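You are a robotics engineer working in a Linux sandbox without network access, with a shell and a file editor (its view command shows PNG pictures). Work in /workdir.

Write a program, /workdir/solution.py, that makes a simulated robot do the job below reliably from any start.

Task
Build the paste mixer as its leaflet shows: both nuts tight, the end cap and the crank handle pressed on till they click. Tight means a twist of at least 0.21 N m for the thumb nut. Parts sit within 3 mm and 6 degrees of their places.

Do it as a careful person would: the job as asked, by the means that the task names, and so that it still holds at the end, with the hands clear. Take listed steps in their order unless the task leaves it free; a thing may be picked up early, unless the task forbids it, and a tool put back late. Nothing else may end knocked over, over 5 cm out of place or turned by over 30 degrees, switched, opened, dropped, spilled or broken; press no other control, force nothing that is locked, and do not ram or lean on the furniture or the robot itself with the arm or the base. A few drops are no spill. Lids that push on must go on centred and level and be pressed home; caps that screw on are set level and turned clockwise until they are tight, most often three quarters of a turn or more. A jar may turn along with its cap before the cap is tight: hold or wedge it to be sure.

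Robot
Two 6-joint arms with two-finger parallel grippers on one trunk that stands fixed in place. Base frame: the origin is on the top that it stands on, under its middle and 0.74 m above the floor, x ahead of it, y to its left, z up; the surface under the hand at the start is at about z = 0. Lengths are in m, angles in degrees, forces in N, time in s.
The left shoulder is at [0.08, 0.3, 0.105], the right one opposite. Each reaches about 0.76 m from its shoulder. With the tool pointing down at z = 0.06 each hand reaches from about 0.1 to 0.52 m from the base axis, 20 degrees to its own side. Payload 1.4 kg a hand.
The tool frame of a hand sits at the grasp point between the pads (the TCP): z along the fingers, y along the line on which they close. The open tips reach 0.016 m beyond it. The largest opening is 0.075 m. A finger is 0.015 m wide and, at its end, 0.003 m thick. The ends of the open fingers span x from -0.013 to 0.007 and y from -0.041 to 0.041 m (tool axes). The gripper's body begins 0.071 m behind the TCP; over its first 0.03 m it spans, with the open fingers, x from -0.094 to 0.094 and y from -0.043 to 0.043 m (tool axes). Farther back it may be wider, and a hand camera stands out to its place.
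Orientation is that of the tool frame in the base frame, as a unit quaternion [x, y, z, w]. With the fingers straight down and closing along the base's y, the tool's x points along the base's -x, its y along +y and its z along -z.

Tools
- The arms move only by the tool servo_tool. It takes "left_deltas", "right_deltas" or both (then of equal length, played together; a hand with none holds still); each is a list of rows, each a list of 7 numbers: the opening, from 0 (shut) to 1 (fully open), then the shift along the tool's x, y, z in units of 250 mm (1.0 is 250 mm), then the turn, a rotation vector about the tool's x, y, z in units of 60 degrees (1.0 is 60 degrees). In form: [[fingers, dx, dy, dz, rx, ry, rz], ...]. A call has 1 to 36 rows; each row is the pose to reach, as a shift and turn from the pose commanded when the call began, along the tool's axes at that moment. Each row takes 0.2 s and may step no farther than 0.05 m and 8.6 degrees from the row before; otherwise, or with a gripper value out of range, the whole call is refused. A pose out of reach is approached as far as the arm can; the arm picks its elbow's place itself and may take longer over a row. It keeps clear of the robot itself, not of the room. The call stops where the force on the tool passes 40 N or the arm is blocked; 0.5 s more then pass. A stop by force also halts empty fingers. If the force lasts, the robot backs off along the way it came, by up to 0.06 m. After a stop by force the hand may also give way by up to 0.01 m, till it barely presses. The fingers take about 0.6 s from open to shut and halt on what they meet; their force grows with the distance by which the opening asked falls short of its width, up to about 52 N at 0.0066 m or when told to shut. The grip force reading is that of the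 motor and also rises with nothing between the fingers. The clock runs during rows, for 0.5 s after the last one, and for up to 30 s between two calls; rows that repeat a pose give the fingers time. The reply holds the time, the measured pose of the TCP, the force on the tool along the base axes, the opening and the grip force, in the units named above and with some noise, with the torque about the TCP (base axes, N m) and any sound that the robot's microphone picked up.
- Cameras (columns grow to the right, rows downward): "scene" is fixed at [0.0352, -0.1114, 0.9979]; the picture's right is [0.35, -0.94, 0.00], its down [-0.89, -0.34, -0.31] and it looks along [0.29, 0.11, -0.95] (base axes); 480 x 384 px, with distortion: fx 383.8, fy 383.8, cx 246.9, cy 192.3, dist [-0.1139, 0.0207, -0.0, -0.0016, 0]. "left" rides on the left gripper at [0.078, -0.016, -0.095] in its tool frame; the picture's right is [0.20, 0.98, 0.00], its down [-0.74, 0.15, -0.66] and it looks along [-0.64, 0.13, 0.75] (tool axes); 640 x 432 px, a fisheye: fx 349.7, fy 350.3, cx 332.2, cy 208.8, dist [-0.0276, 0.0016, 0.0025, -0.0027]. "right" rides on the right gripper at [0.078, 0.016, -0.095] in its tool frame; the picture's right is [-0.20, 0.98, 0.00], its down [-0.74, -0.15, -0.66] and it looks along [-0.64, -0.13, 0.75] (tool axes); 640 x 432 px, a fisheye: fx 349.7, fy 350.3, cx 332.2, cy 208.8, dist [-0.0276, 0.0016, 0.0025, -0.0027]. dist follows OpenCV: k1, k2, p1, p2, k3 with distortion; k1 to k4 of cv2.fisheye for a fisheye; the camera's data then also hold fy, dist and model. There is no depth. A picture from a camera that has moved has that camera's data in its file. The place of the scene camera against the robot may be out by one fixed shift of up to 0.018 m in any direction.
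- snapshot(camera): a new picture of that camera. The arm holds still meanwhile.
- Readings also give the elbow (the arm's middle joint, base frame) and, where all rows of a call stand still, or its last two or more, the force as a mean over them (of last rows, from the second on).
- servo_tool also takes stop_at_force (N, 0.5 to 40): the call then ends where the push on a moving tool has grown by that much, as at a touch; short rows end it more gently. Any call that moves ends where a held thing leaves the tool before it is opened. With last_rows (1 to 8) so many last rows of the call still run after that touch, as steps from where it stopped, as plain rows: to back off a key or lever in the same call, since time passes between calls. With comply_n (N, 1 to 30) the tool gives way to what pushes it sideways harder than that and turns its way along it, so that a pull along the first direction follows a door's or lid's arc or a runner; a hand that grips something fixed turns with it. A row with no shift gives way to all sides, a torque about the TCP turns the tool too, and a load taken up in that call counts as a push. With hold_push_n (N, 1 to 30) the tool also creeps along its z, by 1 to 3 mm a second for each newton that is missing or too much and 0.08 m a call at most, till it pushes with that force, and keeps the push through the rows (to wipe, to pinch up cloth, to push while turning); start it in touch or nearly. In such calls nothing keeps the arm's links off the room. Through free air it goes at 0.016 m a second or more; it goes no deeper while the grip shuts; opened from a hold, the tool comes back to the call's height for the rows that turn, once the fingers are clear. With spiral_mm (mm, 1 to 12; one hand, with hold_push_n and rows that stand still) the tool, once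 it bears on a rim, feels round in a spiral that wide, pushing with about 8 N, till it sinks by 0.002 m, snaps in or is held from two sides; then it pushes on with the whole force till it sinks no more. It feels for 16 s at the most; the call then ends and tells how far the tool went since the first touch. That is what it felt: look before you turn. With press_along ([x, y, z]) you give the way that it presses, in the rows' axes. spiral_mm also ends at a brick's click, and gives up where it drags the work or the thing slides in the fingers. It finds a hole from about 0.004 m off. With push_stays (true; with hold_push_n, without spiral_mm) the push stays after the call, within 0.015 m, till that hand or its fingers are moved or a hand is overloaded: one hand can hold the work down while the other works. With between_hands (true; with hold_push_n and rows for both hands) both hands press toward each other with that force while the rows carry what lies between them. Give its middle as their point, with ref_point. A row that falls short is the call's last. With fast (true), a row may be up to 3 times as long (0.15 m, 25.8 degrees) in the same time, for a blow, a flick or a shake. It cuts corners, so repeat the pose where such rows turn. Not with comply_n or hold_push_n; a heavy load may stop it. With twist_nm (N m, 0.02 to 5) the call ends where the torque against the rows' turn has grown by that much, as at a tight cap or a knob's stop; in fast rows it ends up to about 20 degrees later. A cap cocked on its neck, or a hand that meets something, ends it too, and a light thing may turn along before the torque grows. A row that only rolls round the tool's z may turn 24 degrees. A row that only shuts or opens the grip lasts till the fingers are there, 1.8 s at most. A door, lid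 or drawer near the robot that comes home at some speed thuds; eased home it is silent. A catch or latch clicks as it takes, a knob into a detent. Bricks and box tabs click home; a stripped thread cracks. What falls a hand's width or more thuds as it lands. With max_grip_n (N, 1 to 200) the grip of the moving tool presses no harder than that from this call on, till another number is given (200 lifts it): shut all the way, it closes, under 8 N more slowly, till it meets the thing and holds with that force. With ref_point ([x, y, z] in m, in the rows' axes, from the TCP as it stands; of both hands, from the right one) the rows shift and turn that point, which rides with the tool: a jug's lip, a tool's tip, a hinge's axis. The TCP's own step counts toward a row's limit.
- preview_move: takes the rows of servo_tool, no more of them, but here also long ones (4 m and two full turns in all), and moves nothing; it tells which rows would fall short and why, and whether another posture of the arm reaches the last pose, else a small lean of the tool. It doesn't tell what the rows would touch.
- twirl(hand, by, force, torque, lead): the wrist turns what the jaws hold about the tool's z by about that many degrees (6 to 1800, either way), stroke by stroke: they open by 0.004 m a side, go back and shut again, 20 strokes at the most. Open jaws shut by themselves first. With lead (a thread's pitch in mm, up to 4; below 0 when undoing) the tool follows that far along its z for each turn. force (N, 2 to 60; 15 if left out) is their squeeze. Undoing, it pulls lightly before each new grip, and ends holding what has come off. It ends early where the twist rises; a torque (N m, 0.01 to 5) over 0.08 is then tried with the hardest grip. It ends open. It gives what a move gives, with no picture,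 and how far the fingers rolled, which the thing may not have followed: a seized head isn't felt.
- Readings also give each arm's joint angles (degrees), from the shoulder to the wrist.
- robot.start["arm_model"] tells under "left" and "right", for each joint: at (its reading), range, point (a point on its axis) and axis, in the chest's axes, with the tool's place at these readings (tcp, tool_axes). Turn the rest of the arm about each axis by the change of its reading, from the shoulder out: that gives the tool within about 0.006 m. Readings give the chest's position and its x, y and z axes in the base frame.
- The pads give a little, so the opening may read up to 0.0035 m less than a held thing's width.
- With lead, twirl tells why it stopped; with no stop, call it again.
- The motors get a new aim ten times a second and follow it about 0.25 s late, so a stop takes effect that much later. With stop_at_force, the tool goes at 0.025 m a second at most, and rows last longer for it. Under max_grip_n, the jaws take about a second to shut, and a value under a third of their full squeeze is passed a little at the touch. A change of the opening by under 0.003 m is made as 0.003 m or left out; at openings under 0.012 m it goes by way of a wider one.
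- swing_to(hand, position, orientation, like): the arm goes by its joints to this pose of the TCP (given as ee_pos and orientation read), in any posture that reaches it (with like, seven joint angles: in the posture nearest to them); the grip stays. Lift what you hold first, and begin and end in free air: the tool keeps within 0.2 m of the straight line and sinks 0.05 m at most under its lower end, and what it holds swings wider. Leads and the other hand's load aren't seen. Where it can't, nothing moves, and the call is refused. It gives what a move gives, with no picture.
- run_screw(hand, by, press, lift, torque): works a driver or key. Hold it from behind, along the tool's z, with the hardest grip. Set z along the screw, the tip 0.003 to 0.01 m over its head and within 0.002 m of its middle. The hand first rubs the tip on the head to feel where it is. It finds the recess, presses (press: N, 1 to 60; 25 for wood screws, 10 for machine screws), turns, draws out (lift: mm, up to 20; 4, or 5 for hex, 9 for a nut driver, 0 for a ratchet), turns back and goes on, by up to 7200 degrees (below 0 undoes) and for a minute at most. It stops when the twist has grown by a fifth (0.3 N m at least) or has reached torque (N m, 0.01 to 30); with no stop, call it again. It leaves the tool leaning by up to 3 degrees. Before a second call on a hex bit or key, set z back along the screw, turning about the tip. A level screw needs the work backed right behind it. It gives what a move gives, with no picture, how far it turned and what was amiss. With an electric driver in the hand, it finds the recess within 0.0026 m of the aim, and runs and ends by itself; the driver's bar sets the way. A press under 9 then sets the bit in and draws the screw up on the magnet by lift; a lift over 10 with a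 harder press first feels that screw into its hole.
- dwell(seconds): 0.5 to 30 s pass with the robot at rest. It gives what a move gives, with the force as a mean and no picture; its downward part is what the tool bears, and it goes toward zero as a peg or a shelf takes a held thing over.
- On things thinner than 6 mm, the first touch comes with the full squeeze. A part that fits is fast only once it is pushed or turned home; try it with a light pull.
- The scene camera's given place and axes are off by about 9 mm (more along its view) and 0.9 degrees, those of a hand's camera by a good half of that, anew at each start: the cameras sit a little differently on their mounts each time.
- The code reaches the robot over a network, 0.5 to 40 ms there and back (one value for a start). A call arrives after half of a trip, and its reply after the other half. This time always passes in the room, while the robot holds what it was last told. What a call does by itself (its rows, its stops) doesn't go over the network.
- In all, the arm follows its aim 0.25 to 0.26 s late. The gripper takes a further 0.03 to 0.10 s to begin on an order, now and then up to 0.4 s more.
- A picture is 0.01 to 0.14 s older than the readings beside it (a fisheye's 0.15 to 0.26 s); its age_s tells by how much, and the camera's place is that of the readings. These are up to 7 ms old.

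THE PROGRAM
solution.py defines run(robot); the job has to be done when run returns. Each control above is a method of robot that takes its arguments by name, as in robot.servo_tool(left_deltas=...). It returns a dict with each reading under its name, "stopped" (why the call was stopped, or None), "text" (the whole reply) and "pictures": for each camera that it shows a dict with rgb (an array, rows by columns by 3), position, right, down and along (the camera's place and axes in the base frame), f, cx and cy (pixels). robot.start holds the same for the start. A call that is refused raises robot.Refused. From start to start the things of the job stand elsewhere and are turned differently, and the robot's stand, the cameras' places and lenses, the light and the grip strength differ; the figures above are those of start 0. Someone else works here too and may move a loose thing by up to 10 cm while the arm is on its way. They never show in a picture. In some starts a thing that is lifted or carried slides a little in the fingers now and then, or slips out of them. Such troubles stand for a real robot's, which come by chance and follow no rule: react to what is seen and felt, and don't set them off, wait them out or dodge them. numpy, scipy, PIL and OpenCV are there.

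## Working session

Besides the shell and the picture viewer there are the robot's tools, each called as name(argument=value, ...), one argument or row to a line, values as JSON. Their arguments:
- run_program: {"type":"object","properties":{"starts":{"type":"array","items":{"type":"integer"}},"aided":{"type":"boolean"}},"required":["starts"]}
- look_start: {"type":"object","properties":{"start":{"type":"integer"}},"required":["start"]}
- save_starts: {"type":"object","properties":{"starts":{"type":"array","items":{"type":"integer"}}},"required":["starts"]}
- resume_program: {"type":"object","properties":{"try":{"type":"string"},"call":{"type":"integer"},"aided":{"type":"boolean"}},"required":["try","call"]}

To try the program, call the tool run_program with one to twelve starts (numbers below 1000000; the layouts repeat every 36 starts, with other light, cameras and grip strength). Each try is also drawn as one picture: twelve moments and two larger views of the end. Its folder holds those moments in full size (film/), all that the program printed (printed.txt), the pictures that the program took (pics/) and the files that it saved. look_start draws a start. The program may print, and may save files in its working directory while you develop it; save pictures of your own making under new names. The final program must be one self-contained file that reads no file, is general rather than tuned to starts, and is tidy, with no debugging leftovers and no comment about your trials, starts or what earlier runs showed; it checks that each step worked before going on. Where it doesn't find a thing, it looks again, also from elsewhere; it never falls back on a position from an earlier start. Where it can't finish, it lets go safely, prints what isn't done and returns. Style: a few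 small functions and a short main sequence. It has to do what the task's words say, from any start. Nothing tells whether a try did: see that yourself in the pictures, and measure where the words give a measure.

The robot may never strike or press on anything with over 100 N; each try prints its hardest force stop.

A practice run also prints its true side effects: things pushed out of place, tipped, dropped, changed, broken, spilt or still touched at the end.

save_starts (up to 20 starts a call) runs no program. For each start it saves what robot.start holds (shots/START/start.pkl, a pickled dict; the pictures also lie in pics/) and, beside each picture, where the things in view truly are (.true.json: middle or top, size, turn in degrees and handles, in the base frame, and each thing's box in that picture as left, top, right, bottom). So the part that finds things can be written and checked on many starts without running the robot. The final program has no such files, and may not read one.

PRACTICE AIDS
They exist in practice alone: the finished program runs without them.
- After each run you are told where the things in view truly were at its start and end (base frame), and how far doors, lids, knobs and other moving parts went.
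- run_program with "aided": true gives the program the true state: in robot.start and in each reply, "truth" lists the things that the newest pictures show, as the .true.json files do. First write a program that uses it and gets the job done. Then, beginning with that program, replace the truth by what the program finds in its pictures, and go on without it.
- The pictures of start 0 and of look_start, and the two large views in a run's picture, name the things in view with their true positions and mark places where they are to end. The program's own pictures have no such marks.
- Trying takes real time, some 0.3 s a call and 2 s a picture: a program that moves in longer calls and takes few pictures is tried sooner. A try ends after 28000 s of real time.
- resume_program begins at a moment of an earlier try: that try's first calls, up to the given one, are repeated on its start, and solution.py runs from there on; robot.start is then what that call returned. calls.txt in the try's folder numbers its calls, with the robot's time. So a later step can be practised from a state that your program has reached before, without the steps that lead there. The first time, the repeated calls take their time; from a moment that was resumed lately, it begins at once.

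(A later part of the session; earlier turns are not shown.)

View /workdir/view/m.png

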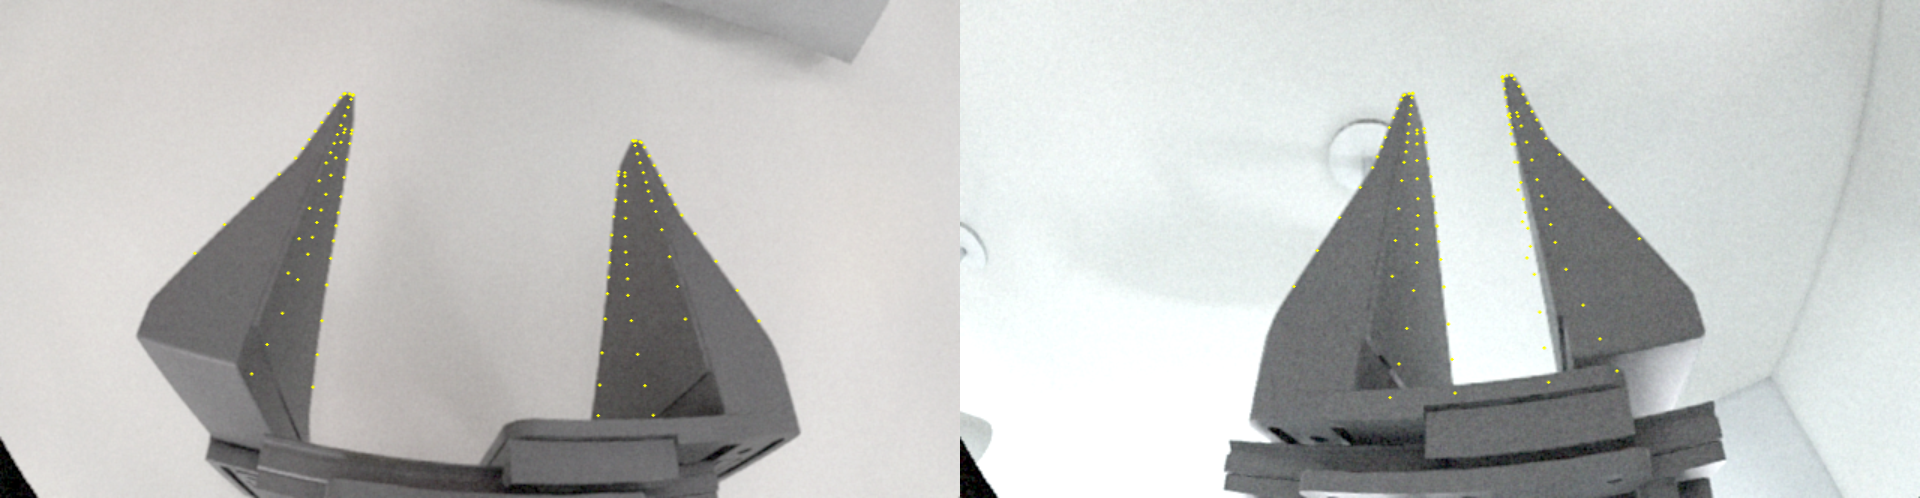

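```bash
cd /workdir && ls -la . dev runs view | head -120
```

```text
.:
total 44
drwxr-xr-x  8 agent agent 4096 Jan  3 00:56 .
drwxr-xr-x 22 root  root  4096 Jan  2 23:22 ..
drwxr-xr-x  2 agent agent 4096 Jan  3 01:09 dev
drwxr-xr-x  2 agent agent 4096 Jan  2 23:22 pics
drwxr-xr-x 19 agent agent 4096 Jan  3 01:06 runs
drwxr-xr-x 26 agent agent 4096 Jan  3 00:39 shots
-rw-r--r--  1 agent agent 6187 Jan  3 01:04 solution.py
drwxr-xr-x  3 agent agent 4096 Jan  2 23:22 start0
drwxr-xr-x  2 agent agent 4096 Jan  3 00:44 view

dev:
total 64
drwxr-xr-x 2 agent agent 4096 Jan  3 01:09 .
drwxr-xr-x 8 agent agent 4096 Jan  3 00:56 ..
-rw-r--r-- 1 agent agent 3522 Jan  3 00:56 an.py
-rw-r--r-- 1 agent agent 3208 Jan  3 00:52 base0.py
-rw-r--r-- 1 agent agent 2827 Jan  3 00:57 cal1.py
-rw-r--r-- 1 agent agent 1276 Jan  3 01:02 cal2.py
-rw-r--r-- 1 agent agent 2113 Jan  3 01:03 cal3.py
-rw-r--r-- 1 agent agent  699 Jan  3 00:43 e1.py
-rw-r--r-- 1 agent agent 1142 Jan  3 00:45 e2.py
-rw-r--r-- 1 agent agent 2749 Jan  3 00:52 e3.py
-rw-r--r-- 1 agent agent  808 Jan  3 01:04 e4.py
-rw-r--r-- 1 agent agent 3364 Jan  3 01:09 fing.py
-rw-r--r-- 1 agent agent 2171 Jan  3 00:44 kin.py
-rw-r--r-- 1 agent agent  863 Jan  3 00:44 mont.py
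-rw-r--r-- 1 agent agent 4616 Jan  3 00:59 vis.py

runs:
total 76
drwxr-xr-x 19 agent agent 4096 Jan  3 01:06 .
drwxr-xr-x  8 agent agent 4096 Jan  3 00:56 ..
drwxr-xr-x  4 agent agent 4096 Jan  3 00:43 003_start0
drwxr-xr-x  4 agent agent 4096 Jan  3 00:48 004_start3
drwxr-xr-x  4 agent agent 4096 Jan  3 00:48 004_start7
drwxr-xr-x  4 agent agent 4096 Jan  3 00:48 004_start8
drwxr-xr-x  4 agent agent 4096 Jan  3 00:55 005_start8
drwxr-xr-x  4 agent agent 4096 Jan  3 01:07 006_start0
drwxr-xr-x  4 agent agent 4096 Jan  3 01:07 006_start1
drwxr-xr-x  4 agent agent 4096 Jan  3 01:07 006_start10
drwxr-xr-x  4 agent agent 4096 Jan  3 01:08 006_start11
drwxr-xr-x  4 agent agent 4096 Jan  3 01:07 006_start13
drwxr-xr-x  4 agent agent 4096 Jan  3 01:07 006_start18
drwxr-xr-x  4 agent agent 4096 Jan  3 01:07 006_start23
drwxr-xr-x  4 agent agent 4096 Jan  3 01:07 006_start3
drwxr-xr-x  4 agent agent 4096 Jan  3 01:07 006_start5
drwxr-xr-x  4 agent agent 4096 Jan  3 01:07 006_start6
drwxr-xr-x  4 agent agent 4096 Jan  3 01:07 006_start7
drwxr-xr-x  4 agent agent 4096 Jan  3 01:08 006_start8

view:
total 8584
drwxr-xr-x 2 agent agent    4096 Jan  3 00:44 .
drwxr-xr-x 8 agent agent    4096 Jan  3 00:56 ..
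-rw-r--r-- 1 agent agent 1081579 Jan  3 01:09 m.png
-rw-r--r-- 1 agent agent 2945539 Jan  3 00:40 m0.png
-rw-r--r-- 1 agent agent 2970047 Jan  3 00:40 m1.png
-rw-r--r-- 1 agent agent 1772396 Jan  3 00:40 s0.png
```

```bash
cd /workdir && cat dev/kin.py dev/base0.py dev/e4.py
```

```text
import numpy as np
from scipy.spatial.transform import Rotation as Rot

FOOT = {"left": np.array([0.06, 0.3, 0.105]), "right": np.array([0.06, -0.3, 0.105])}
HIP, UPPER, FORE, NECK, CROOK = 0.02, 0.264, 0.25224, 0.074, np.radians(13.76)
HAND = np.array([0.044, 0.0, 0.1663])
LOW = np.radians([-140, -88, 2, -88, -88, -118])
HIGH = np.radians([140, 118, 175, 88, 88, 118])


def turn(axis, angle):
    """Rotation matrices about the x, y or z axis (0, 1, 2)."""
    angle = np.asarray(angle, float)
    out = np.zeros(angle.shape + (3, 3))
    i, j = (axis + 1) % 3, (axis + 2) % 3
    out[..., axis, axis] = 1
    out[..., i, i] = out[..., j, j] = np.cos(angle)
    out[..., j, i] = np.sin(angle)
    out[..., i, j] = -out[..., j, i]
    return out


def pose(p=(0, 0, 0), R=np.eye(3)):
    p, R = np.asarray(p, float), np.asarray(R)
    T = np.zeros(np.broadcast_shapes(p.shape[:-1], R.shape[:-2]) + (4, 4))
    T[..., :3, :3], T[..., :3, 3], T[..., 3, 3] = R, p, 1
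    return T


def links(side, q):
    yaw = turn(2, q[..., 0])
    lean = np.cumsum(q[..., 1:4], -1) - [0, CROOK, 0]
    points = [FOOT[side] + HIP * yaw[..., 0]]
    for k, length in enumerate((UPPER, FORE, NECK)):
        R = yaw @ turn(1, lean[..., k])
        points.append(points[-1] + length * R[..., 2])
    R = R @ turn(0, q[..., 4]) @ turn(2, q[..., 5])
    return np.stack(points, -2), pose(points[-1] + R @ HAND, R)


def fk(side, q):
    return links(side, np.asarray(q))[1]


def ik(side, T):
    R = T[..., :3, :3]
    w = T[..., :3, 3] - R @ HAND - FOOT[side]
    yaw = np.arctan2(w[..., 1], w[..., 0])
    R = turn(2, -yaw) @ R
    lean = np.arctan2(R[..., 0, 2], R[..., 2, 2]) % (2 * np.pi)
    out = np.hypot(w[..., 0], w[..., 1]) - HIP - NECK * np.sin(lean)
    up = w[..., 2] - NECK * np.cos(lean)
    bend = np.arccos(np.clip((out**2 + up**2 - UPPER**2 - FORE**2) / (2 * UPPER * FORE), -1, 1))
    shoulder = np.arctan2(out, up) - np.arctan2(FORE * np.sin(bend), UPPER + FORE * np.cos(bend))
    return np.stack([yaw, shoulder, bend + CROOK, lean - shoulder - bend - CROOK,
                     -np.arcsin(np.clip(R[..., 1, 2], -1, 1)), np.arctan2(R[..., 1, 0], R[..., 1, 1])], -1)

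import pickle, time, cv2
np.set_printoptions(precision=2,suppress=True,linewidth=200)
LOG=[];MOV=[]
inv=np.linalg.inv
CAM={'left':pose([.0787,-.0167,-.0953],Rot.from_rotvec([-0.5992,-0.488,1.3038]).as_matrix()),'right':pose([.078,.0162,-.0955],Rot.from_rotvec([-0.5147,-0.6326,1.69]).as_matrix())}
def tool(p,az,tilt=0.,side=0.):
    return pose(p,Rot.from_euler('ZYX',[az,-tilt,side],degrees=True).as_matrix()@np.diag([-1.,1,-1]))
def rv(R): return Rot.from_matrix(R[:3,:3]).as_rotvec()
def margin(side,T):
    q=ik(side,T);return np.degrees(np.minimum(q-LOW-np.radians([0,0,20,0,0,0]),HIGH-q).min(-1))
class Arm:
    def __init__(s,robot,side):
        s.r=robot;s.side=side;s.grip=1.;s.take(robot.start);s.C=s.T.copy()
    def take(s,o):
        s.o=o;s.T=pose(o[s.side+'_ee_pos'],Rot.from_quat(o[s.side+'_orientation']).as_matrix())
        return o
    def play(s,Ts,say=True,**kw):
        for i in range(0,len(Ts),36):
            rows=[]
            for T in Ts[i:i+36]:
                D=inv(s.C)@T;rows.append([float(x) for x in [s.grip,*(D[:3,3]/.25),*(np.degrees(rv(D))/60)]])
            o=s.take(s.r.servo_tool(**{s.side+'_deltas':rows},**kw));s.C=T
            MOV.append(dict(side=s.side,C=T,T=s.T,o={k:v for k,v in o.items() if k!='pictures'},n=len(LOG)))
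            ex=[(k,v) for k,v in o.items() if 'reach' in k or 'sound' in k]
            if say or o['stopped'] or ex:print(s.side[0],1e3*T[:3,3],'err',1e3*(s.T-T)[:3,3],'dq',np.degrees(ik(s.side,s.T)-ik(s.side,T)),o[s.side+'_force'],o['stopped'] or '',ex or '')
            if o['stopped']:break
        return o
    def line(s,T,step=.03,hold=0,**kw):
        d=(T-s.C)[:3,3];w=rv(inv(s.C)@T)
        n=int(max(1,np.ceil(np.linalg.norm(d)/step),np.ceil(np.degrees(np.linalg.norm(w))/8)))
        return s.play([pose(s.C[:3,3]+d*k/n,s.C[:3,:3]@Rot.from_rotvec(w*k/n).as_matrix()) for k in list(range(1,n+1))+[n]*hold],**kw)
    def go(s,T,hold=1,**kw):
        a,b=ik(s.side,s.C),ik(s.side,T)
        for n in range(1,200):
            Ts=fk(s.side,np.linspace(a,b,n+1));D=inv(Ts[:-1])@Ts[1:]
            if np.linalg.norm(D[:,:3,3],axis=1).max()<.04 and Rot.from_matrix(D[:,:3,:3]).magnitude().max()<np.radians(8):break
        return s.play(list(Ts[1:])+[Ts[-1]]*hold,**kw)
    def snap(s,tag=''):
        o=s.r.snapshot(camera=s.side)
        LOG.append(dict(pic=dict(o['pictures'][s.side]),cam=s.side,truth=o.get('truth'),C=s.C,T=s.T,tag=tag,o={k:v for k,v in s.o.items() if k!='pictures'},m=len(MOV)))
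    def look(s,target,az,tilt,dist,side=0,ray=(0,-.3,1)):
        T=tool([0,0,0],az,tilt,side);r=np.array(ray)/np.linalg.norm(ray)
        T[:3,3]=np.array(target)-(T@CAM[s.side]@np.r_[r*dist,1])[:3]
        return T
def scene(robot):
    o=robot.snapshot(camera='scene');LOG.append(dict(pic=dict(o['pictures']['scene']),cam='scene',truth=o.get('truth'),tag=''))
def run(robot):
    try: main(robot)
    finally: pickle.dump(LOG,open('log.pkl','wb'));pickle.dump(MOV,open('mov.pkl','wb'))
import builtins
def run(robot):
    global print
    f=open('out.txt','w');print=lambda *a:builtins.print(*a,file=f,flush=True)
    try: main(robot)
    finally: pickle.dump(LOG,open('log.pkl','wb'));pickle.dump(MOV,open('mov.pkl','wb'))
SURVEY=[(1,(y,-35,108,84,0,0)) for y in (30,0,-25,-50)]+[(.1,(y,-25,100,84,25,-90)) for y in (-25,0,25,50,75,100)]+[(.5,(y,12,70,80,-25,90)) for y in (20,0,-20,-40,-60)]+[(1,(y,-15,95,84,-20,100)) for y in (-65,-90)]
def main(robot):
    L=Arm(robot,'left');R=Arm(robot,'right')
    for A in (L,R):
        A.m=np.array([1,1,1,1,1,1]) if A is L else np.array([-1,1,1,1,-1,-1])
        A.home=fk(A.side,np.radians([30,-40,112,84,0,0])*A.m)
        A.go(tool([.39,FOOT[A.side][1],.22],0,28));A.go(A.home)
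    for A in (L,R):
        for A.grip,q in SURVEY:
            A.go(fk(A.side,np.radians(q)*A.m),hold=2);A.snap('survey')
        A.go(fk(A.side,np.radians([-10,-40,90,50,0,0])*A.m))
        for A.grip in (1,.6,.3,0):
            A.line(A.C,hold=2);A.snap('finger')
        A.go(A.home)
    scene(robot)
```

```bash
cd /workdir && cat dev/an.py dev/vis.py dev/mont.py
```

```text
import sys;sys.path.insert(0,'/workdir/dev')
from kin import *
exec(open('/workdir/dev/base0.py').read())
from mont import mont
import pickle,cv2
from scipy.optimize import least_squares
from scipy.ndimage import map_coordinates,gaussian_filter1d
np.set_printoptions(precision=2,suppress=True,linewidth=220)
def campose(p):
    return pose(p['position'],Rot.from_matrix(np.c_[p['right'],p['down'],p['along']]).as_matrix())
def ap(T,X): return X@T[:3,:3].T+T[:3,3]
def proj(p,X):
    r=np.hypot(X[...,0],X[...,1])+1e-12;t=np.arctan2(r,X[...,2]);k=p['dist'];u=np.minimum(t,1.3)**2
    d=t*(1+u*(k[0]+u*(k[1]+u*(k[2]+u*k[3]))))/r
    return np.stack([X[...,0]*d*p['f']+p['cx'],X[...,1]*d*p['fy']+p['cy']],-1)
def ray(p,uv):
    uv=np.asarray(uv,float);x=(uv-[p['cx'],p['cy']])/[p['f'],p['fy']];d=np.linalg.norm(x,axis=-1,keepdims=True)+1e-12;t=d;k=p['dist']
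    for i in range(8):u=t*t;t=d/(1+u*(k[0]+u*(k[1]+u*(k[2]+u*k[3]))))
    return np.concatenate([x/d*np.sin(t),np.cos(t)],-1)
def ex(v): return pose(v[:3],Rot.from_rotvec(v[3:]).as_matrix())
def lg(T): return np.r_[T[:3,3],rv(T)]
def show(v): return np.r_[v[:3]*1e3,np.degrees(v[3:])]
def base_pts(C,g):
    a,b,h,R,r,zr=g;c=C[:3,3];X=[];N=[]
    for ax,half,oth in ((0,a,b),(1,b,a)):
        for s in (1,-1):
            for t in np.arange(-.115,.116,.005)*(1 if ax else 1.):
                if abs(t)>(.115 if ax else .052):continue
                x=np.zeros(3);x[ax]=s*half;x[1-ax]=t;x[2]=0 if s*c[ax]>(.064 if ax else .125) else h
                n=np.zeros(3);n[ax]=s;X.append(x);N.append(n)
    for th in np.radians(np.arange(0,360,8)):
        e=np.array([np.cos(th),np.sin(th),0]);t=np.array([-e[1],e[0],0]);m=R*e+[0,0,zr]
        n=np.cross(t,c-m);n/=np.linalg.norm(n)
        for s in (1,-1):X.append(m+s*r*n);N.append(-s*n)
    return np.array(X),np.array(N)
def fit_base(p,C,g,widths=(30,30,15,8,4,3)):
    im=p['rgb'].astype(np.float32)+4;red=np.clip((im[...,0]-im[...,1])/(im[...,0]+im[...,1])/.4,0,1)
    for w in widths:
        X,N=base_pts(C,g);u=proj(p,ap(inv(C),X));tt=np.cross(N,X-C[:3,3]);
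        k=np.abs(N[:,2])<1e-9;tt[k]=np.cross(N[k],[0,0,1]);t=proj(p,ap(inv(C),X+1e-4*tt))-u;n=np.c_[t[:,1],-t[:,0]];n/=np.linalg.norm(n,axis=1)[:,None]
        n*=np.sign(np.sum(n*(proj(p,ap(inv(C),X+1e-4*N))-u),1))[:,None]
        s=np.arange(-w-3,w+3.01,.25);P=u[:,None]+s[:,None]*n[:,None]
        pr=map_coordinates(red,[P[...,1],P[...,0]],order=1,mode='nearest');d=-gaussian_filter1d(pr,4,axis=1,order=1)[:,12:-12]
        j=d.argmax(1)+12;ok=(d.max(1)>.04)&(j>12)&(j<len(s)-13);i=np.arange(len(j))
        col=np.stack([map_coordinates(im[...,c],[P[...,1],P[...,0]],order=1,mode='nearest') for c in range(3)],-1)
        win=col[i[:,None],j[:,None]+np.arange(-12,13)];ci,co=win[:,:3].mean(1),win[:,-3:].mean(1)
        f=np.einsum('nkc,nc->nk',win-co[:,None],ci-co)/(np.sum((ci-co)**2,1)[:,None]+1e-6)
        off=s[j]+(f[:,2:-2].mean(1)-.5)*21*.25 if w<5 else s[j]
        e=u+off[:,None]*n;ok&=(e[:,0]>4)&(e[:,0]<635)&(e[:,1]>4)&(e[:,1]<427)
        fun=lambda v:np.r_[np.sum((proj(p,ap(inv(C@ex(v)),X[ok]))-e[ok])*n[ok],1),v[:3]*(w*w)]
        r=least_squares(fun,np.zeros(6),loss='cauchy',f_scale=max(w/6,.4),x_scale=.01);C=C@ex(r.x)
    res=np.sum((proj(p,ap(inv(C),X))-e)*n,1);ok&=np.abs(res)<1.5
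    return C,(ok,e,n),res[ok].std(),ok.sum()
def basepose(log):
    t=[t for l in log for t in l['truth'] if t['name']=='mixer base'][0]
    return pose([*t['centre'][:2],0],turn(2,np.radians(t['yaw'])))
exec(open('/workdir/dev/vis.py').read())
import numpy as np, cv2
from scipy.ndimage import map_coordinates, gaussian_filter1d
MM=1e-3;GAM=[1,0]

def unit(v): return v/(np.linalg.norm(v,axis=-1,keepdims=True)+1e-12)

def rounded(length,width,radius,x=0.0,y=0.0):
    """Outline of a rounded rectangle, counter-clockwise."""
    n=int(np.clip(3+radius*.6,3,16));out=[]
    for k,(a,b) in enumerate(((1,1),(-1,1),(-1,-1),(1,-1))):
        t=(k+(np.arange(n)+.5)/n)*np.pi/2
        s=radius*(1+(np.pi/n/2)**2/8)
        out.append(np.c_[x+a*(length/2-radius)+s*np.cos(t),y+b*(width/2-radius)+s*np.sin(t)])
    return np.vstack(out)
def circle(d,x=0.0,y=0.0): return rounded(d,d,d/2,x,y)

class Solid:
    def __init__(s,paint,z0,z1,*loops,taper=1.0,step=2.5):
        s.paint,s.z0,s.z1,s.taper=paint,z0*MM,z1*MM,taper
        s.loops=[np.asarray(l,float)[::(-1 if k else 1)]*MM for k,l in enumerate(loops)]
        s.lo=np.r_[s.loops[0].min(0)*max(1,taper),s.z0];s.hi=np.r_[s.loops[0].max(0)*max(1,taper),s.z1]
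        s.mask=np.zeros(((s.hi-s.lo)[1::-1]/2.5e-4).astype(int)+2,np.uint8)
        cv2.fillPoly(s.mask,[np.round((l-s.lo[:2])/2.5e-4).astype(np.int32) for l in s.loops],1)
        E=[]
        for k,l in enumerate(s.loops):
            a=np.c_[l,np.full(len(l),s.z0)];b=np.c_[l*taper,np.full(len(l),s.z1)]
            a2,b2=np.roll(a,-1,0),np.roll(b,-1,0);n=unit(np.cross(a2-a,b-a));up=np.tile([0,0,1.],(len(l),1))
            E+=[np.stack(e,1) for e in ((a,a2,n,-up),(b,b2,n,up),(a,b,n,np.roll(n,1,0)))]
        E=np.vstack(E);cnt=np.maximum(1,np.round(np.linalg.norm(E[:,1]-E[:,0],axis=1)/(step*MM))).astype(int)
        f=np.concatenate([(np.arange(c)+.5)/c for c in cnt])[:,None];E=np.repeat(E,cnt,0)
        s.X=E[:,0]*(1-f)+E[:,1]*f;s.t=unit(E[:,1]-E[:,0]);s.n=E[:,2:]
    def outline(s,eye):
        v=eye-s.X;k=np.prod(np.einsum('nij,nj->ni',s.n,v),1)<0
        n=unit(np.cross(s.t[k],v[k]));n*=np.sign(np.sum(n*s.n[k].sum(1),1))[:,None]
        return s.X[k],s.t[k],n
    def hit(s,eye,X):
        """Where the rays from the eye through X first meet the solid (1 is at X)."""
        d=X-eye+1e-12;a,b=(s.lo-eye)/d,(s.hi-eye)/d
        t0,t1=np.maximum(np.minimum(a,b).max(1),0),np.maximum(a,b).min(1);k=np.flatnonzero(t0<t1);out=np.full(len(X),np.inf)
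        if len(k):
            t=np.linspace(t0[k],t1[k],12,axis=1);P=eye+t[...,None]*d[k,None]
            sc=1+(s.taper-1)*(P[...,2:]-s.z0)/(s.z1-s.z0)
            ij=np.clip(np.round((P[...,:2]/sc-s.lo[:2])/2.5e-4).astype(int),-1,np.array(s.mask.shape[::-1])-1)
            out[k]=np.where(s.mask[ij[...,1],ij[...,0]]>0,t,np.inf).min(1)
        return out

def feature(paint,c):
    c=c+6;r,g,b=np.log(c[...,0]),np.log(c[...,1]),np.log(c[...,2])
    return {'red':lambda:np.clip(r-g,0,.7),'black':lambda:-r,'ring':lambda:-(c[...,0]-c[...,1])/60,'blue':lambda:np.clip(b-r,0,.8),'green':lambda:np.clip(g-r,0,.5),'yellow':lambda:np.clip(g-b,0,.9),
     'wood':lambda:np.clip(r-b,0,.8),'white':lambda:g,'ivory':lambda:(r-b)*3,'steel':lambda:g}[paint]()

def edges(p,C,items,target,w):
    """items: list of (T,solid); returns for target indices: X(local), pixel, normal, ok"""
    out=[]
    for i in target:
        T,s=items[i];X,t,n=s.outline((inv(T)@C)[:3,3]);W=ap(T,X+n*6e-4);ok=np.ones(len(X),bool)
        for U,o in items:
            iU=inv(U);h=o.hit((iU@C)[:3,3],ap(iU,W));ok&=(h==np.inf) if o.paint==s.paint else (h>.99)
        M=inv(C)@T;u=proj(p,ap(M,X));d=unit(proj(p,ap(M,X+1e-4*t))-u);m=np.c_[d[:,1],-d[:,0]]
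        m*=np.sign(np.sum(m*(proj(p,ap(M,X+1e-4*n))-u),1))[:,None]
        ok&=(u[:,0]>4)&(u[:,0]<635)&(u[:,1]>4)&(u[:,1]<427)
        if 'mask' in p:ok[ok]=p['mask'][u[ok,1].astype(int),u[ok,0].astype(int)]==0
        X,u,m,n=X[ok],u[ok],m[ok],n[ok]
        if not len(X):continue
        st=np.arange(-w-4,w+4.01,.5);P=(u[:,None]+st[:,None]*m[:,None]).astype(np.float32)
        col=cv2.remap(p['rgb'].astype(np.float32),P,None,cv2.INTER_LINEAR,borderMode=cv2.BORDER_REPLICATE)
        g=-gaussian_filter1d(feature(s.paint,col),1.6,axis=1,order=1)[:,8:-8]
        if s.paint=='steel':g=np.abs(g)
        j=g.argmax(1)+8;ok=(g.max(1)>.025)&(j>8)&(j<len(st)-9);k=np.arange(len(j))
        win=col[k[:,None],j[:,None]+np.arange(-7,8)];win=100*(win/100)**GAM[0];win=(win[...,:1]*1.03-win[...,1:2]) if GAM[1] else win;ci,co=win[:,:3].mean(1),win[:,-3:].mean(1)
        f=np.einsum('nkc,nc->nk',win-co[:,None],ci-co)/(np.sum((ci-co)**2,1)[:,None]+1e-6)
        df=np.maximum(-gaussian_filter1d(f,1,axis=1,order=1),0)**2+1e-12
        off=st[j]+(df@np.arange(-7,8)/df.sum(1))*.5
        out.append((i,X[ok],(u+off[:,None]*m)[ok],m[ok],n[ok],len(ok)))
    return out
import sys,cv2,numpy as np,pickle
def mont(ims,cols,out,s=1.):
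    ims=[cv2.resize(i,None,fx=s,fy=s,interpolation=cv2.INTER_CUBIC if s>1 else cv2.INTER_AREA) if s!=1 else i for i in ims]
    h=max(i.shape[0] for i in ims);w=max(i.shape[1] for i in ims)
    ims=[np.pad(i,((0,h-i.shape[0]),(0,w-i.shape[1]),(0,0))) for i in ims]
    while len(ims)%cols: ims.append(np.zeros_like(ims[0]))
    cv2.imwrite(out,np.vstack([np.hstack(ims[i:i+cols]) for i in range(0,len(ims),cols)]))
if __name__=='__main__':
    log=pickle.load(open(sys.argv[1]+'/log.pkl','rb'))
    ims=[]
    for i in map(int,sys.argv[4:]):
        im=log[i]['pic']['rgb'][:,:,::-1]
        im=np.ascontiguousarray(im[::-1,::-1] if log[i]['cam']!='scene' else im)
        cv2.putText(im,str(i),(5,20),0,.7,(0,255,255),2);ims.append(im)
    mont(ims,int(sys.argv[2]),'view/m.png',float(sys.argv[3]))
```

```bash
cd /workdir && cat dev/cal3.py dev/fing.py dev/e3.py; python3 - <<'E'
import pickle
log=pickle.load(open('runs/005_start8/log.pkl','rb'))
for i,l in enumerate(log):print(i,l['cam'],l['tag'])
E
ls runs/003_start0/pics; ls runs/005_start8
```

```text
import sys;sys.path.insert(0,'dev')
from an import *
V=pickle.load(open('/tmp/V3.pkl','rb'))
def torque(side,q):
    P,T=links(side,q);R=T[:3,:3];lat=turn(2,q[0])[:,1];ax5=(turn(2,q[0])@turn(1,q[1:4].sum()))[:,0]
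    M=[(.5*(P[0]+P[1]),1.4),(.5*(P[1]+P[2]),1.0),(.5*(P[2]+P[3])-.04*ax5,.45),(P[3]+R@[0,0,.05],1.0)]
    f=lambda k,o,a:sum(np.cross(c-o,[0,0,-9.8*m])@a for c,m in M[k:])
    return np.array([0,f(0,P[0],lat),f(1,P[1],lat),f(2,P[2],lat),f(3,P[3],ax5),0])
for run in ('004_start8','004_start7','004_start3'):
  for side in ('left','right'):
    A=[l for l in V if l['run']==run and l['cam']==side]
    for l in A:l['tau']=torque(side,l['q'])
    def cam(l,v): return inv(ex(v[18:24])@l['B'])@fk(side,l['q']+v[:6]+v[6:12]*l['tau'])@CAM[side]@ex(v[12:18])
    def res(l,v,d=np.zeros(6)):
        X,e,m,D,sg=l['E'];q=dict(l['pic']);q['f']*=1+v[24];q['fy']*=1+v[24];q['cx']+=350*v[25];q['cy']+=350*v[26];q['dist']=q['dist']+[v[27],0,0,0]
        return np.sum((proj(q,ap(inv(cam(l,v)@inv(CAM[side])@ex(d)@CAM[side]),X+np.tensordot(v[29:36],D,1)))-e)*m,1)+v[28]*1e3*sg
    L=[l for l in A if l['tag']=='base']
    sig=np.r_[[.05]*6,[.01]*6,[.005]*3,[.01]*3,.01,.01,.01,.02,.02,1e-4,[.01]*4,[.001]*8]
    r=least_squares(lambda v:np.r_[np.concatenate([res(l,v) for l in L]),v/sig],np.zeros(36),x_scale=sig,max_nfev=4)
    r=least_squares(lambda v:np.r_[np.tanh(np.concatenate([res(l,v) for l in L])/1.5)*1.5,v/sig],r.x,x_scale=sig,max_nfev=5);v=r.x
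    print(run,side,'med %.2f'%np.median(np.abs(r.fun)),'off',np.degrees(v[:6]),'comp',np.degrees(v[7:11]),'cam',show(v[12:18]),'B',show(v[18:24]),'\n  intr',v[24:28]*1e3,'bias,shape',v[28:]*1e3)
    D=[least_squares(lambda d:res(l,v,d),np.zeros(6),loss='cauchy',f_scale=.4,x_scale=.01) for l in A]
    d=np.array([show(x.x) for x in D]);print('  free med %.2f'%np.mean([np.median(np.abs(x.fun)) for x in D[:22]]),'tcp dev',d[:22].std(0),'steps',d[22:].std(0))
    if run=='004_start8' and side=='left':
        for l,x in list(zip(A,d))[:22]:print(np.degrees(l['q']).round(),x,np.degrees(ik(side,fk(side,l['q'])@ex(x*np.r_[[1e-3]*3,[np.pi/180]*3]))-l['q']))
import sys,glob;sys.path.insert(0,'dev')
from an import *
from scipy.sparse import lil_matrix
D=[];cams=[]
for r in sorted(glob.glob('runs/006_*')):
    log=pickle.load(open(r+'/log.pkl','rb'))
    for l in log:
        if l['tag']!='finger':continue
        key=(r,l['cam'])
        if key not in cams:cams.append(key)
        p=l['pic'];g=cv2.GaussianBlur(p['rgb'].astype(np.float32).mean(2),(0,0),.7)
        D.append(dict(k=cams.index(key),side=l['cam'],w=l['o'][l['cam']+'_grip_width'],p=p,g=g))
print([d['w'] for d in D[:16]])
Z=np.array([16,14.5,8,0,-6,-14,-30,-46.])
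g0=np.r_[[-4,-6,-9,-12,-15,-20,-30,-42],[3,4,5,6,6,7,8,9],[2,3,4,6,8,13,22,30],.8,16]
def corners(g):
    n=len(Z);xa,xb,t=g[:n],g[n:2*n],g[2*n:3*n];z=Z.copy();z[0]=g[-1];o=0*z
    return np.array([np.c_[xa,o,z],np.c_[xb,o,z],np.c_[xb,t,z],np.c_[xa,t*g[-2],z]])*1e-3
F=np.array([.25,.75]);
def pts(d,g,v):
    K=corners(g);M=inv(CAM[d['side']]@ex(v));out=[]
    X=(K[:,:-1,None]*(1-F[:,None])+K[:,1:,None]*F[:,None]).reshape(4,-1,3)
    X=np.vstack([X.reshape(-1,3),(K[1,0]+K[2,0])/2])
    return np.array([proj(d['p'],ap(M,(X+[0,d['w']/2,0])*[1,s,1])) for s in (1,-1)])
def search(d,g,v,w):
    U=pts(d,g,v);I=[];M=[]
    for f in range(2):
        u=U[f,:-1].reshape(4,-1,2);n=u.shape[1]
        for j in range(0,n,2):
            t=unit(u[:,j+1]-u[:,j]);m=np.c_[t[:,1],-t[:,0]]
            for c in range(4):
                sd=(u[[(c+1)%4,(c-1)%4],j]-u[c,j])@m[c]
                if sd[0]*sd[1]>0 and (d['w']>.01 or c>1):
                    for jj in (j,j+1):I.append((f,c*n+jj));M.append(-np.sign(sd[0])*m[c])
        for k in range(3):I.append((f,4*n));M.append(unit(u[1,0]-u[1,5]+u[2,0]-u[2,5]))
    I=np.array(I);M=np.array(M);u=U[I[:,0],I[:,1]];st=np.arange(-w-2,w+2.01,.25)
    pr=cv2.remap(d['g'],(u[:,None]+st[:,None]*M[:,None]).astype(np.float32),None,cv2.INTER_LINEAR,borderMode=1);gr=gaussian_filter1d(pr,3,axis=1,order=1)[:,8:-8]
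    j=gr.argmax(1);ok=(gr.max(1)>.4)&(j>0)&(j<gr.shape[1]-1);d['E']=I[ok],(u+st[j+8,None]*M)[ok],M[ok]
def res(d,g,v):
    I,e,M=d['E'];return np.sum((pts(d,g,v)[I[:,0],I[:,1]]-e)*M,1)
g=g0.copy();V=np.zeros((len(cams),6));sv=np.r_[[.003]*3,[.005]*3]
for w in (25,25,15,15,8,8,4,4,3,3):
    for d in D:search(d,g,V[d['k']],w)
    for it in range(2):
        n=len(g);H=np.diag(np.r_[np.full(n,1/3.**2),np.tile(1/sv**2,len(cams))]);H[n-2,n-2]=25;H[n-1,n-1]=25;b=H@np.r_[g-g0,V.ravel()];rs=[]
        for d in D:
            v=V[d['k']];r=res(d,g,v);J=np.array([(res(d,g+e*1e-3,v)-r)/1e-3 for e in np.eye(n)]+[(res(d,g,v+e*1e-6)-r)/1e-6 for e in np.eye(6)]).T
            W=1/(1+(r/(w/5))**2)/(w/3)**2;ix=np.r_[:n,n+6*d['k']+np.arange(6)];H[np.ix_(ix,ix)]+=J.T@(J*W[:,None]);b[ix]+=J.T@(W*r);rs.append(np.median(np.abs(r)))
        x=np.linalg.solve(H,b);g-=x[:n];V-=x[n:].reshape(-1,6)
print(np.median(rs),np.max(rs));print(g[:-2].reshape(3,-1),g[-2:]);S=np.array([show(v) for v in V]);print(S.mean(0),S.std(0),show(np.sqrt(np.diag(inv(H))[-6:])))
for c,s in zip(cams,S):
    if c[0][-2:] in('t8','t7','t3'):print(c,s)
ims=[]
for d in (D[8],D[14]):
    im=cv2.resize((255*np.clip(d['p']['rgb'][100:,:,::-1]/150,0,1)**.6).astype(np.uint8),None,fx=1.5,fy=1.5)
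    for u in pts(d,g,V[d['k']]).reshape(-1,2):cv2.circle(im,tuple((((u-[0,100]+.5)*1.5-.5)*16).astype(int)),16,(0,255,255),-1,cv2.LINE_AA,4)
    ims.append(im)
mont(ims,2,'view/m.png')
SPH=np.array([[-.003,s*.04,.008,.012] for s in (1,-1)]+[[-.015,s*.045,-.03,.03] for s in (1,-1)]+[[x,s*.035,-.08,.03] for s in (1,-1) for x in (.01,-.03,-.07)]+[[.088,0,-.105,.04],[-.044,0,-.15,.05],[-.09,0,-.17,.05]])
def main(robot):
    L=Arm(robot,'left');R=Arm(robot,'right')
    th=[(t['name'],np.array(t['centre']),t['foot_top_z'][1]) for t in robot.start['truth']]
    b=th[0][1]
    th+=[('block',np.array([.47,-.205,.025]),.06),('cap',np.array([.40,-.13,.007]),.014),('handle',np.array([.229,-.292,.011]),.022),('nut',np.array([.10,-.08,.007]),.014)]
    obs=[(*c[:2],{'block':.06,'mixer bowl':.06,'gear deck':.12,'gear cover':.12}.get(n,.04),h) for n,c,h in th[1:]]+[(b[0],b[1]+s*.102,.015,.135) for s in (1,-1)]+[(0,0,.08,1),(.06,.3,.08,.3),(.06,-.3,.08,.3),(.4,-.7,.2,.12)]
    obs=np.array(obs)
    def free(A,T):
        P=SPH[:,:3]@T[:3,:3].T+T[:3,3];r=SPH[:,3]
        d=np.maximum(np.linalg.norm(P[:,None,:2]-obs[:,:2],axis=2)-obs[:,2]-.01,P[:,2:]-obs[:,3])-r[:,None]
        return d.min()>.012 and (P[:,2]-r).min()>.015 and (P[:,0]+r-.6*P[:,2]).max()<.525
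    rng=np.random.default_rng(0)
    for A in (L,R):
        A.home=tool([.38,FOOT[A.side][1]*1.2,.22],0,30);A.go(A.home)
    def up(A,T):
        q=ik(A.side,T)
        for t in range(0,60,3):
            U=T.copy();U[2,3]=.21;U[:3,:3]=turn(2,q[0])@turn(1,-np.radians(t))@turn(2,-q[0])@T[:3,:3]
            if margin(A.side,U)>3:return U
    th=th[1:]+[('corner',b*[1,1,0]+[-.05,s*.11,.01],0) for s in (1,-1)]+[('post',b*[1,1,0]+[0,s*.102,.11],0) for s in (1,-1)]+[('ring',b*[1,1,.2],0)]
    for A in (L,R):
        for name,c,h in th:
            if (c[1]>-.01)!=(A is L):continue
            az0=np.degrees(np.arctan2(c[1]-FOOT[A.side][1],c[0]-.06))
            for tilts in ((-15,10),(38,50)):
                for k in range(3000):
                    T=A.look(c,az0+rng.uniform(-110,110),rng.uniform(*tilts),.07+k*.00006,rng.uniform(-20,20),ray=(rng.uniform(-.3,.3),rng.uniform(-.3,-.1),1))
                    if margin(A.side,T)>3 and free(A,T):
                        U=up(A,T)
                        if U is not None and all(free(A,X) for X in fk(A.side,np.linspace(ik(A.side,T),ik(A.side,U),8))):
                            A.go(U,say=False);A.go(T,say=False);A.snap((name,c));A.go(U,say=False);break
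        A.go(A.home)
    L.grip=.3
    for az,tilt,side in ((0,50,0),(-50,50,0),(-90,50,0),(30,40,0)):
        T=tool([.36,.12,.30],az,tilt,side)
        if margin('left',T)<2:continue
        L.go(T);c=(T@[-.01,0,-.07,1])[:3]
        for k in range(2):
            while 1:
                U=R.look(c,rng.uniform(50,110),rng.uniform(20,60),.3,ray=(0,-.2,1))
                if margin('right',U)>3 and U[2,3]>.2:break
            R.go(U);R.snap(('hand',L.T))
0 left ('mixer bowl', array([0.224, 0.305, 0.024]))
1 left ('gear deck', array([0.39 , 0.315, 0.025]))
2 left ('gear deck', array([0.39 , 0.315, 0.025]))
3 left ('gear cover', array([0.471, 0.31 , 0.015]))
4 left ('gear cover', array([0.471, 0.31 , 0.015]))
5 left ('long sleeve', array([0.46 , 0.154, 0.028]))
6 left ('long sleeve', array([0.46 , 0.154, 0.028]))
7 left ('short sleeve', array([0.218, 0.095, 0.015]))
8 left ('short sleeve', array([0.218, 0.095, 0.015]))
9 left ('bush', array([0.223, 0.199, 0.004]))
10 left ('thumb nut', array([ 0.496, -0.005,  0.007]))
11 left ('thumb nut', array([ 0.496, -0.005,  0.007]))
12 left ('corner', array([0.305, 0.14 , 0.01 ]))
13 left ('corner', array([0.305, 0.14 , 0.01 ]))
14 left ('post', array([0.355, 0.132, 0.11 ]))
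15 left ('post', array([0.355, 0.132, 0.11 ]))
16 left ('ring', array([0.355 , 0.03  , 0.0132]))
17 left ('ring', array([0.355 , 0.03  , 0.0132]))
18 right ('beater', array([ 0.372, -0.212,  0.013]))
19 right ('beater', array([ 0.372, -0.212,  0.013]))
20 right ('small gear', array([ 0.329, -0.364,  0.01 ]))
21 right ('small gear', array([ 0.329, -0.364,  0.01 ]))
22 right ('long sleeve', array([ 0.232, -0.036,  0.028]))
23 right ('long sleeve', array([ 0.232, -0.036,  0.028]))
24 right ('short sleeve', array([ 0.362, -0.298,  0.015]))
25 right ('short sleeve', array([ 0.362, -0.298,  0.015]))
26 right ('beater', array([ 0.117, -0.129,  0.013]))
27 right ('small gear', array([ 0.561, -0.223,  0.01 ]))
28 right ('small gear', array([ 0.561, -0.223,  0.01 ]))
29 right ('drive gear', array([ 0.214, -0.406,  0.035]))
30 right ('drive gear', array([ 0.214, -0.406,  0.035]))
31 right ('crank arm', array([ 0.166, -0.053,  0.015]))
32 right ('crank arm', array([ 0.166, -0.053,  0.015]))
33 right ('block', array([ 0.47 , -0.205,  0.025]))
34 right ('block', array([ 0.47 , -0.205,  0.025]))
35 right ('cap', array([ 0.4  , -0.13 ,  0.007]))
36 right ('cap', array([ 0.4  , -0.13 ,  0.007]))
37 right ('handle', array([ 0.229, -0.292,  0.011]))
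38 right ('nut', array([ 0.1  , -0.08 ,  0.007]))
39 right ('corner', array([ 0.305, -0.08 ,  0.01 ]))
40 right ('corner', array([ 0.305, -0.08 ,  0.01 ]))
41 right ('post', array([ 0.355, -0.072,  0.11 ]))
42 right ('post', array([ 0.355, -0.072,  0.11 ]))
43 right ('hand', array([[-6.42051672e-01,  2.77863909e-03,  7.66656331e-01,
         3.60800000e-01],
       [ 4.47102834e-03,  9.99989998e-01,  1.20027606e-04,
         1.20400000e-01],
       [-7.66648329e-01,  3.50480611e-03, -6.42057673e-01,
         3.00000000e-01],
       [ 0.00000000e+00,  0.00000000e+00,  0.00000000e+00,
         1.00000000e+00]]))
44 right ('hand', array([[-6.42051672e-01,  2.77863909e-03,  7.66656331e-01,
         3.60800000e-01],
       [ 4.47102834e-03,  9.99989998e-01,  1.20027606e-04,
         1.20400000e-01],
       [-7.66648329e-01,  3.50480611e-03, -6.42057673e-01,
         3.00000000e-01],
       [ 0.00000000e+00,  0.00000000e+00,  0.00000000e+00,
         1.00000000e+00]]))
45 right ('hand', array([[-0.4180891 ,  0.76610636,  0.48814194,  0.3604    ],
       [ 0.49415118,  0.642704  , -0.58544528,  0.1192    ],
       [-0.76224413, -0.00355237, -0.6472799 ,  0.2994    ],
       [ 0.        ,  0.        ,  0.        ,  1.        ]]))
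46 right ('hand', array([[-0.4180891 ,  0.76610636,  0.48814194,  0.3604    ],
       [ 0.49415118,  0.642704  , -0.58544528,  0.1192    ],
       [-0.76224413, -0.00355237, -0.6472799 ,  0.2994    ],
       [ 0.        ,  0.        ,  0.        ,  1.        ]]))
000_left.json
000_left.png
000_right.json
000_right.png
000_scene.json
000_scene.png
002_left.json
002_left.png
004_left.json
004_left.png
006_left.json
006_left.png
009_left.json
009_left.png
011_left.json
011_left.png
013_left.json
013_left.png
015_left.json
015_left.png
018_left.json
018_left.png
020_right.json
020_right.png
022_right.json
022_right.png
025_right.json
025_right.png
026_scene.json
026_scene.png
calls.txt
film
film.png
log.pkl
mov.pkl
out.txt
pics
printed.txt
solution.py
```

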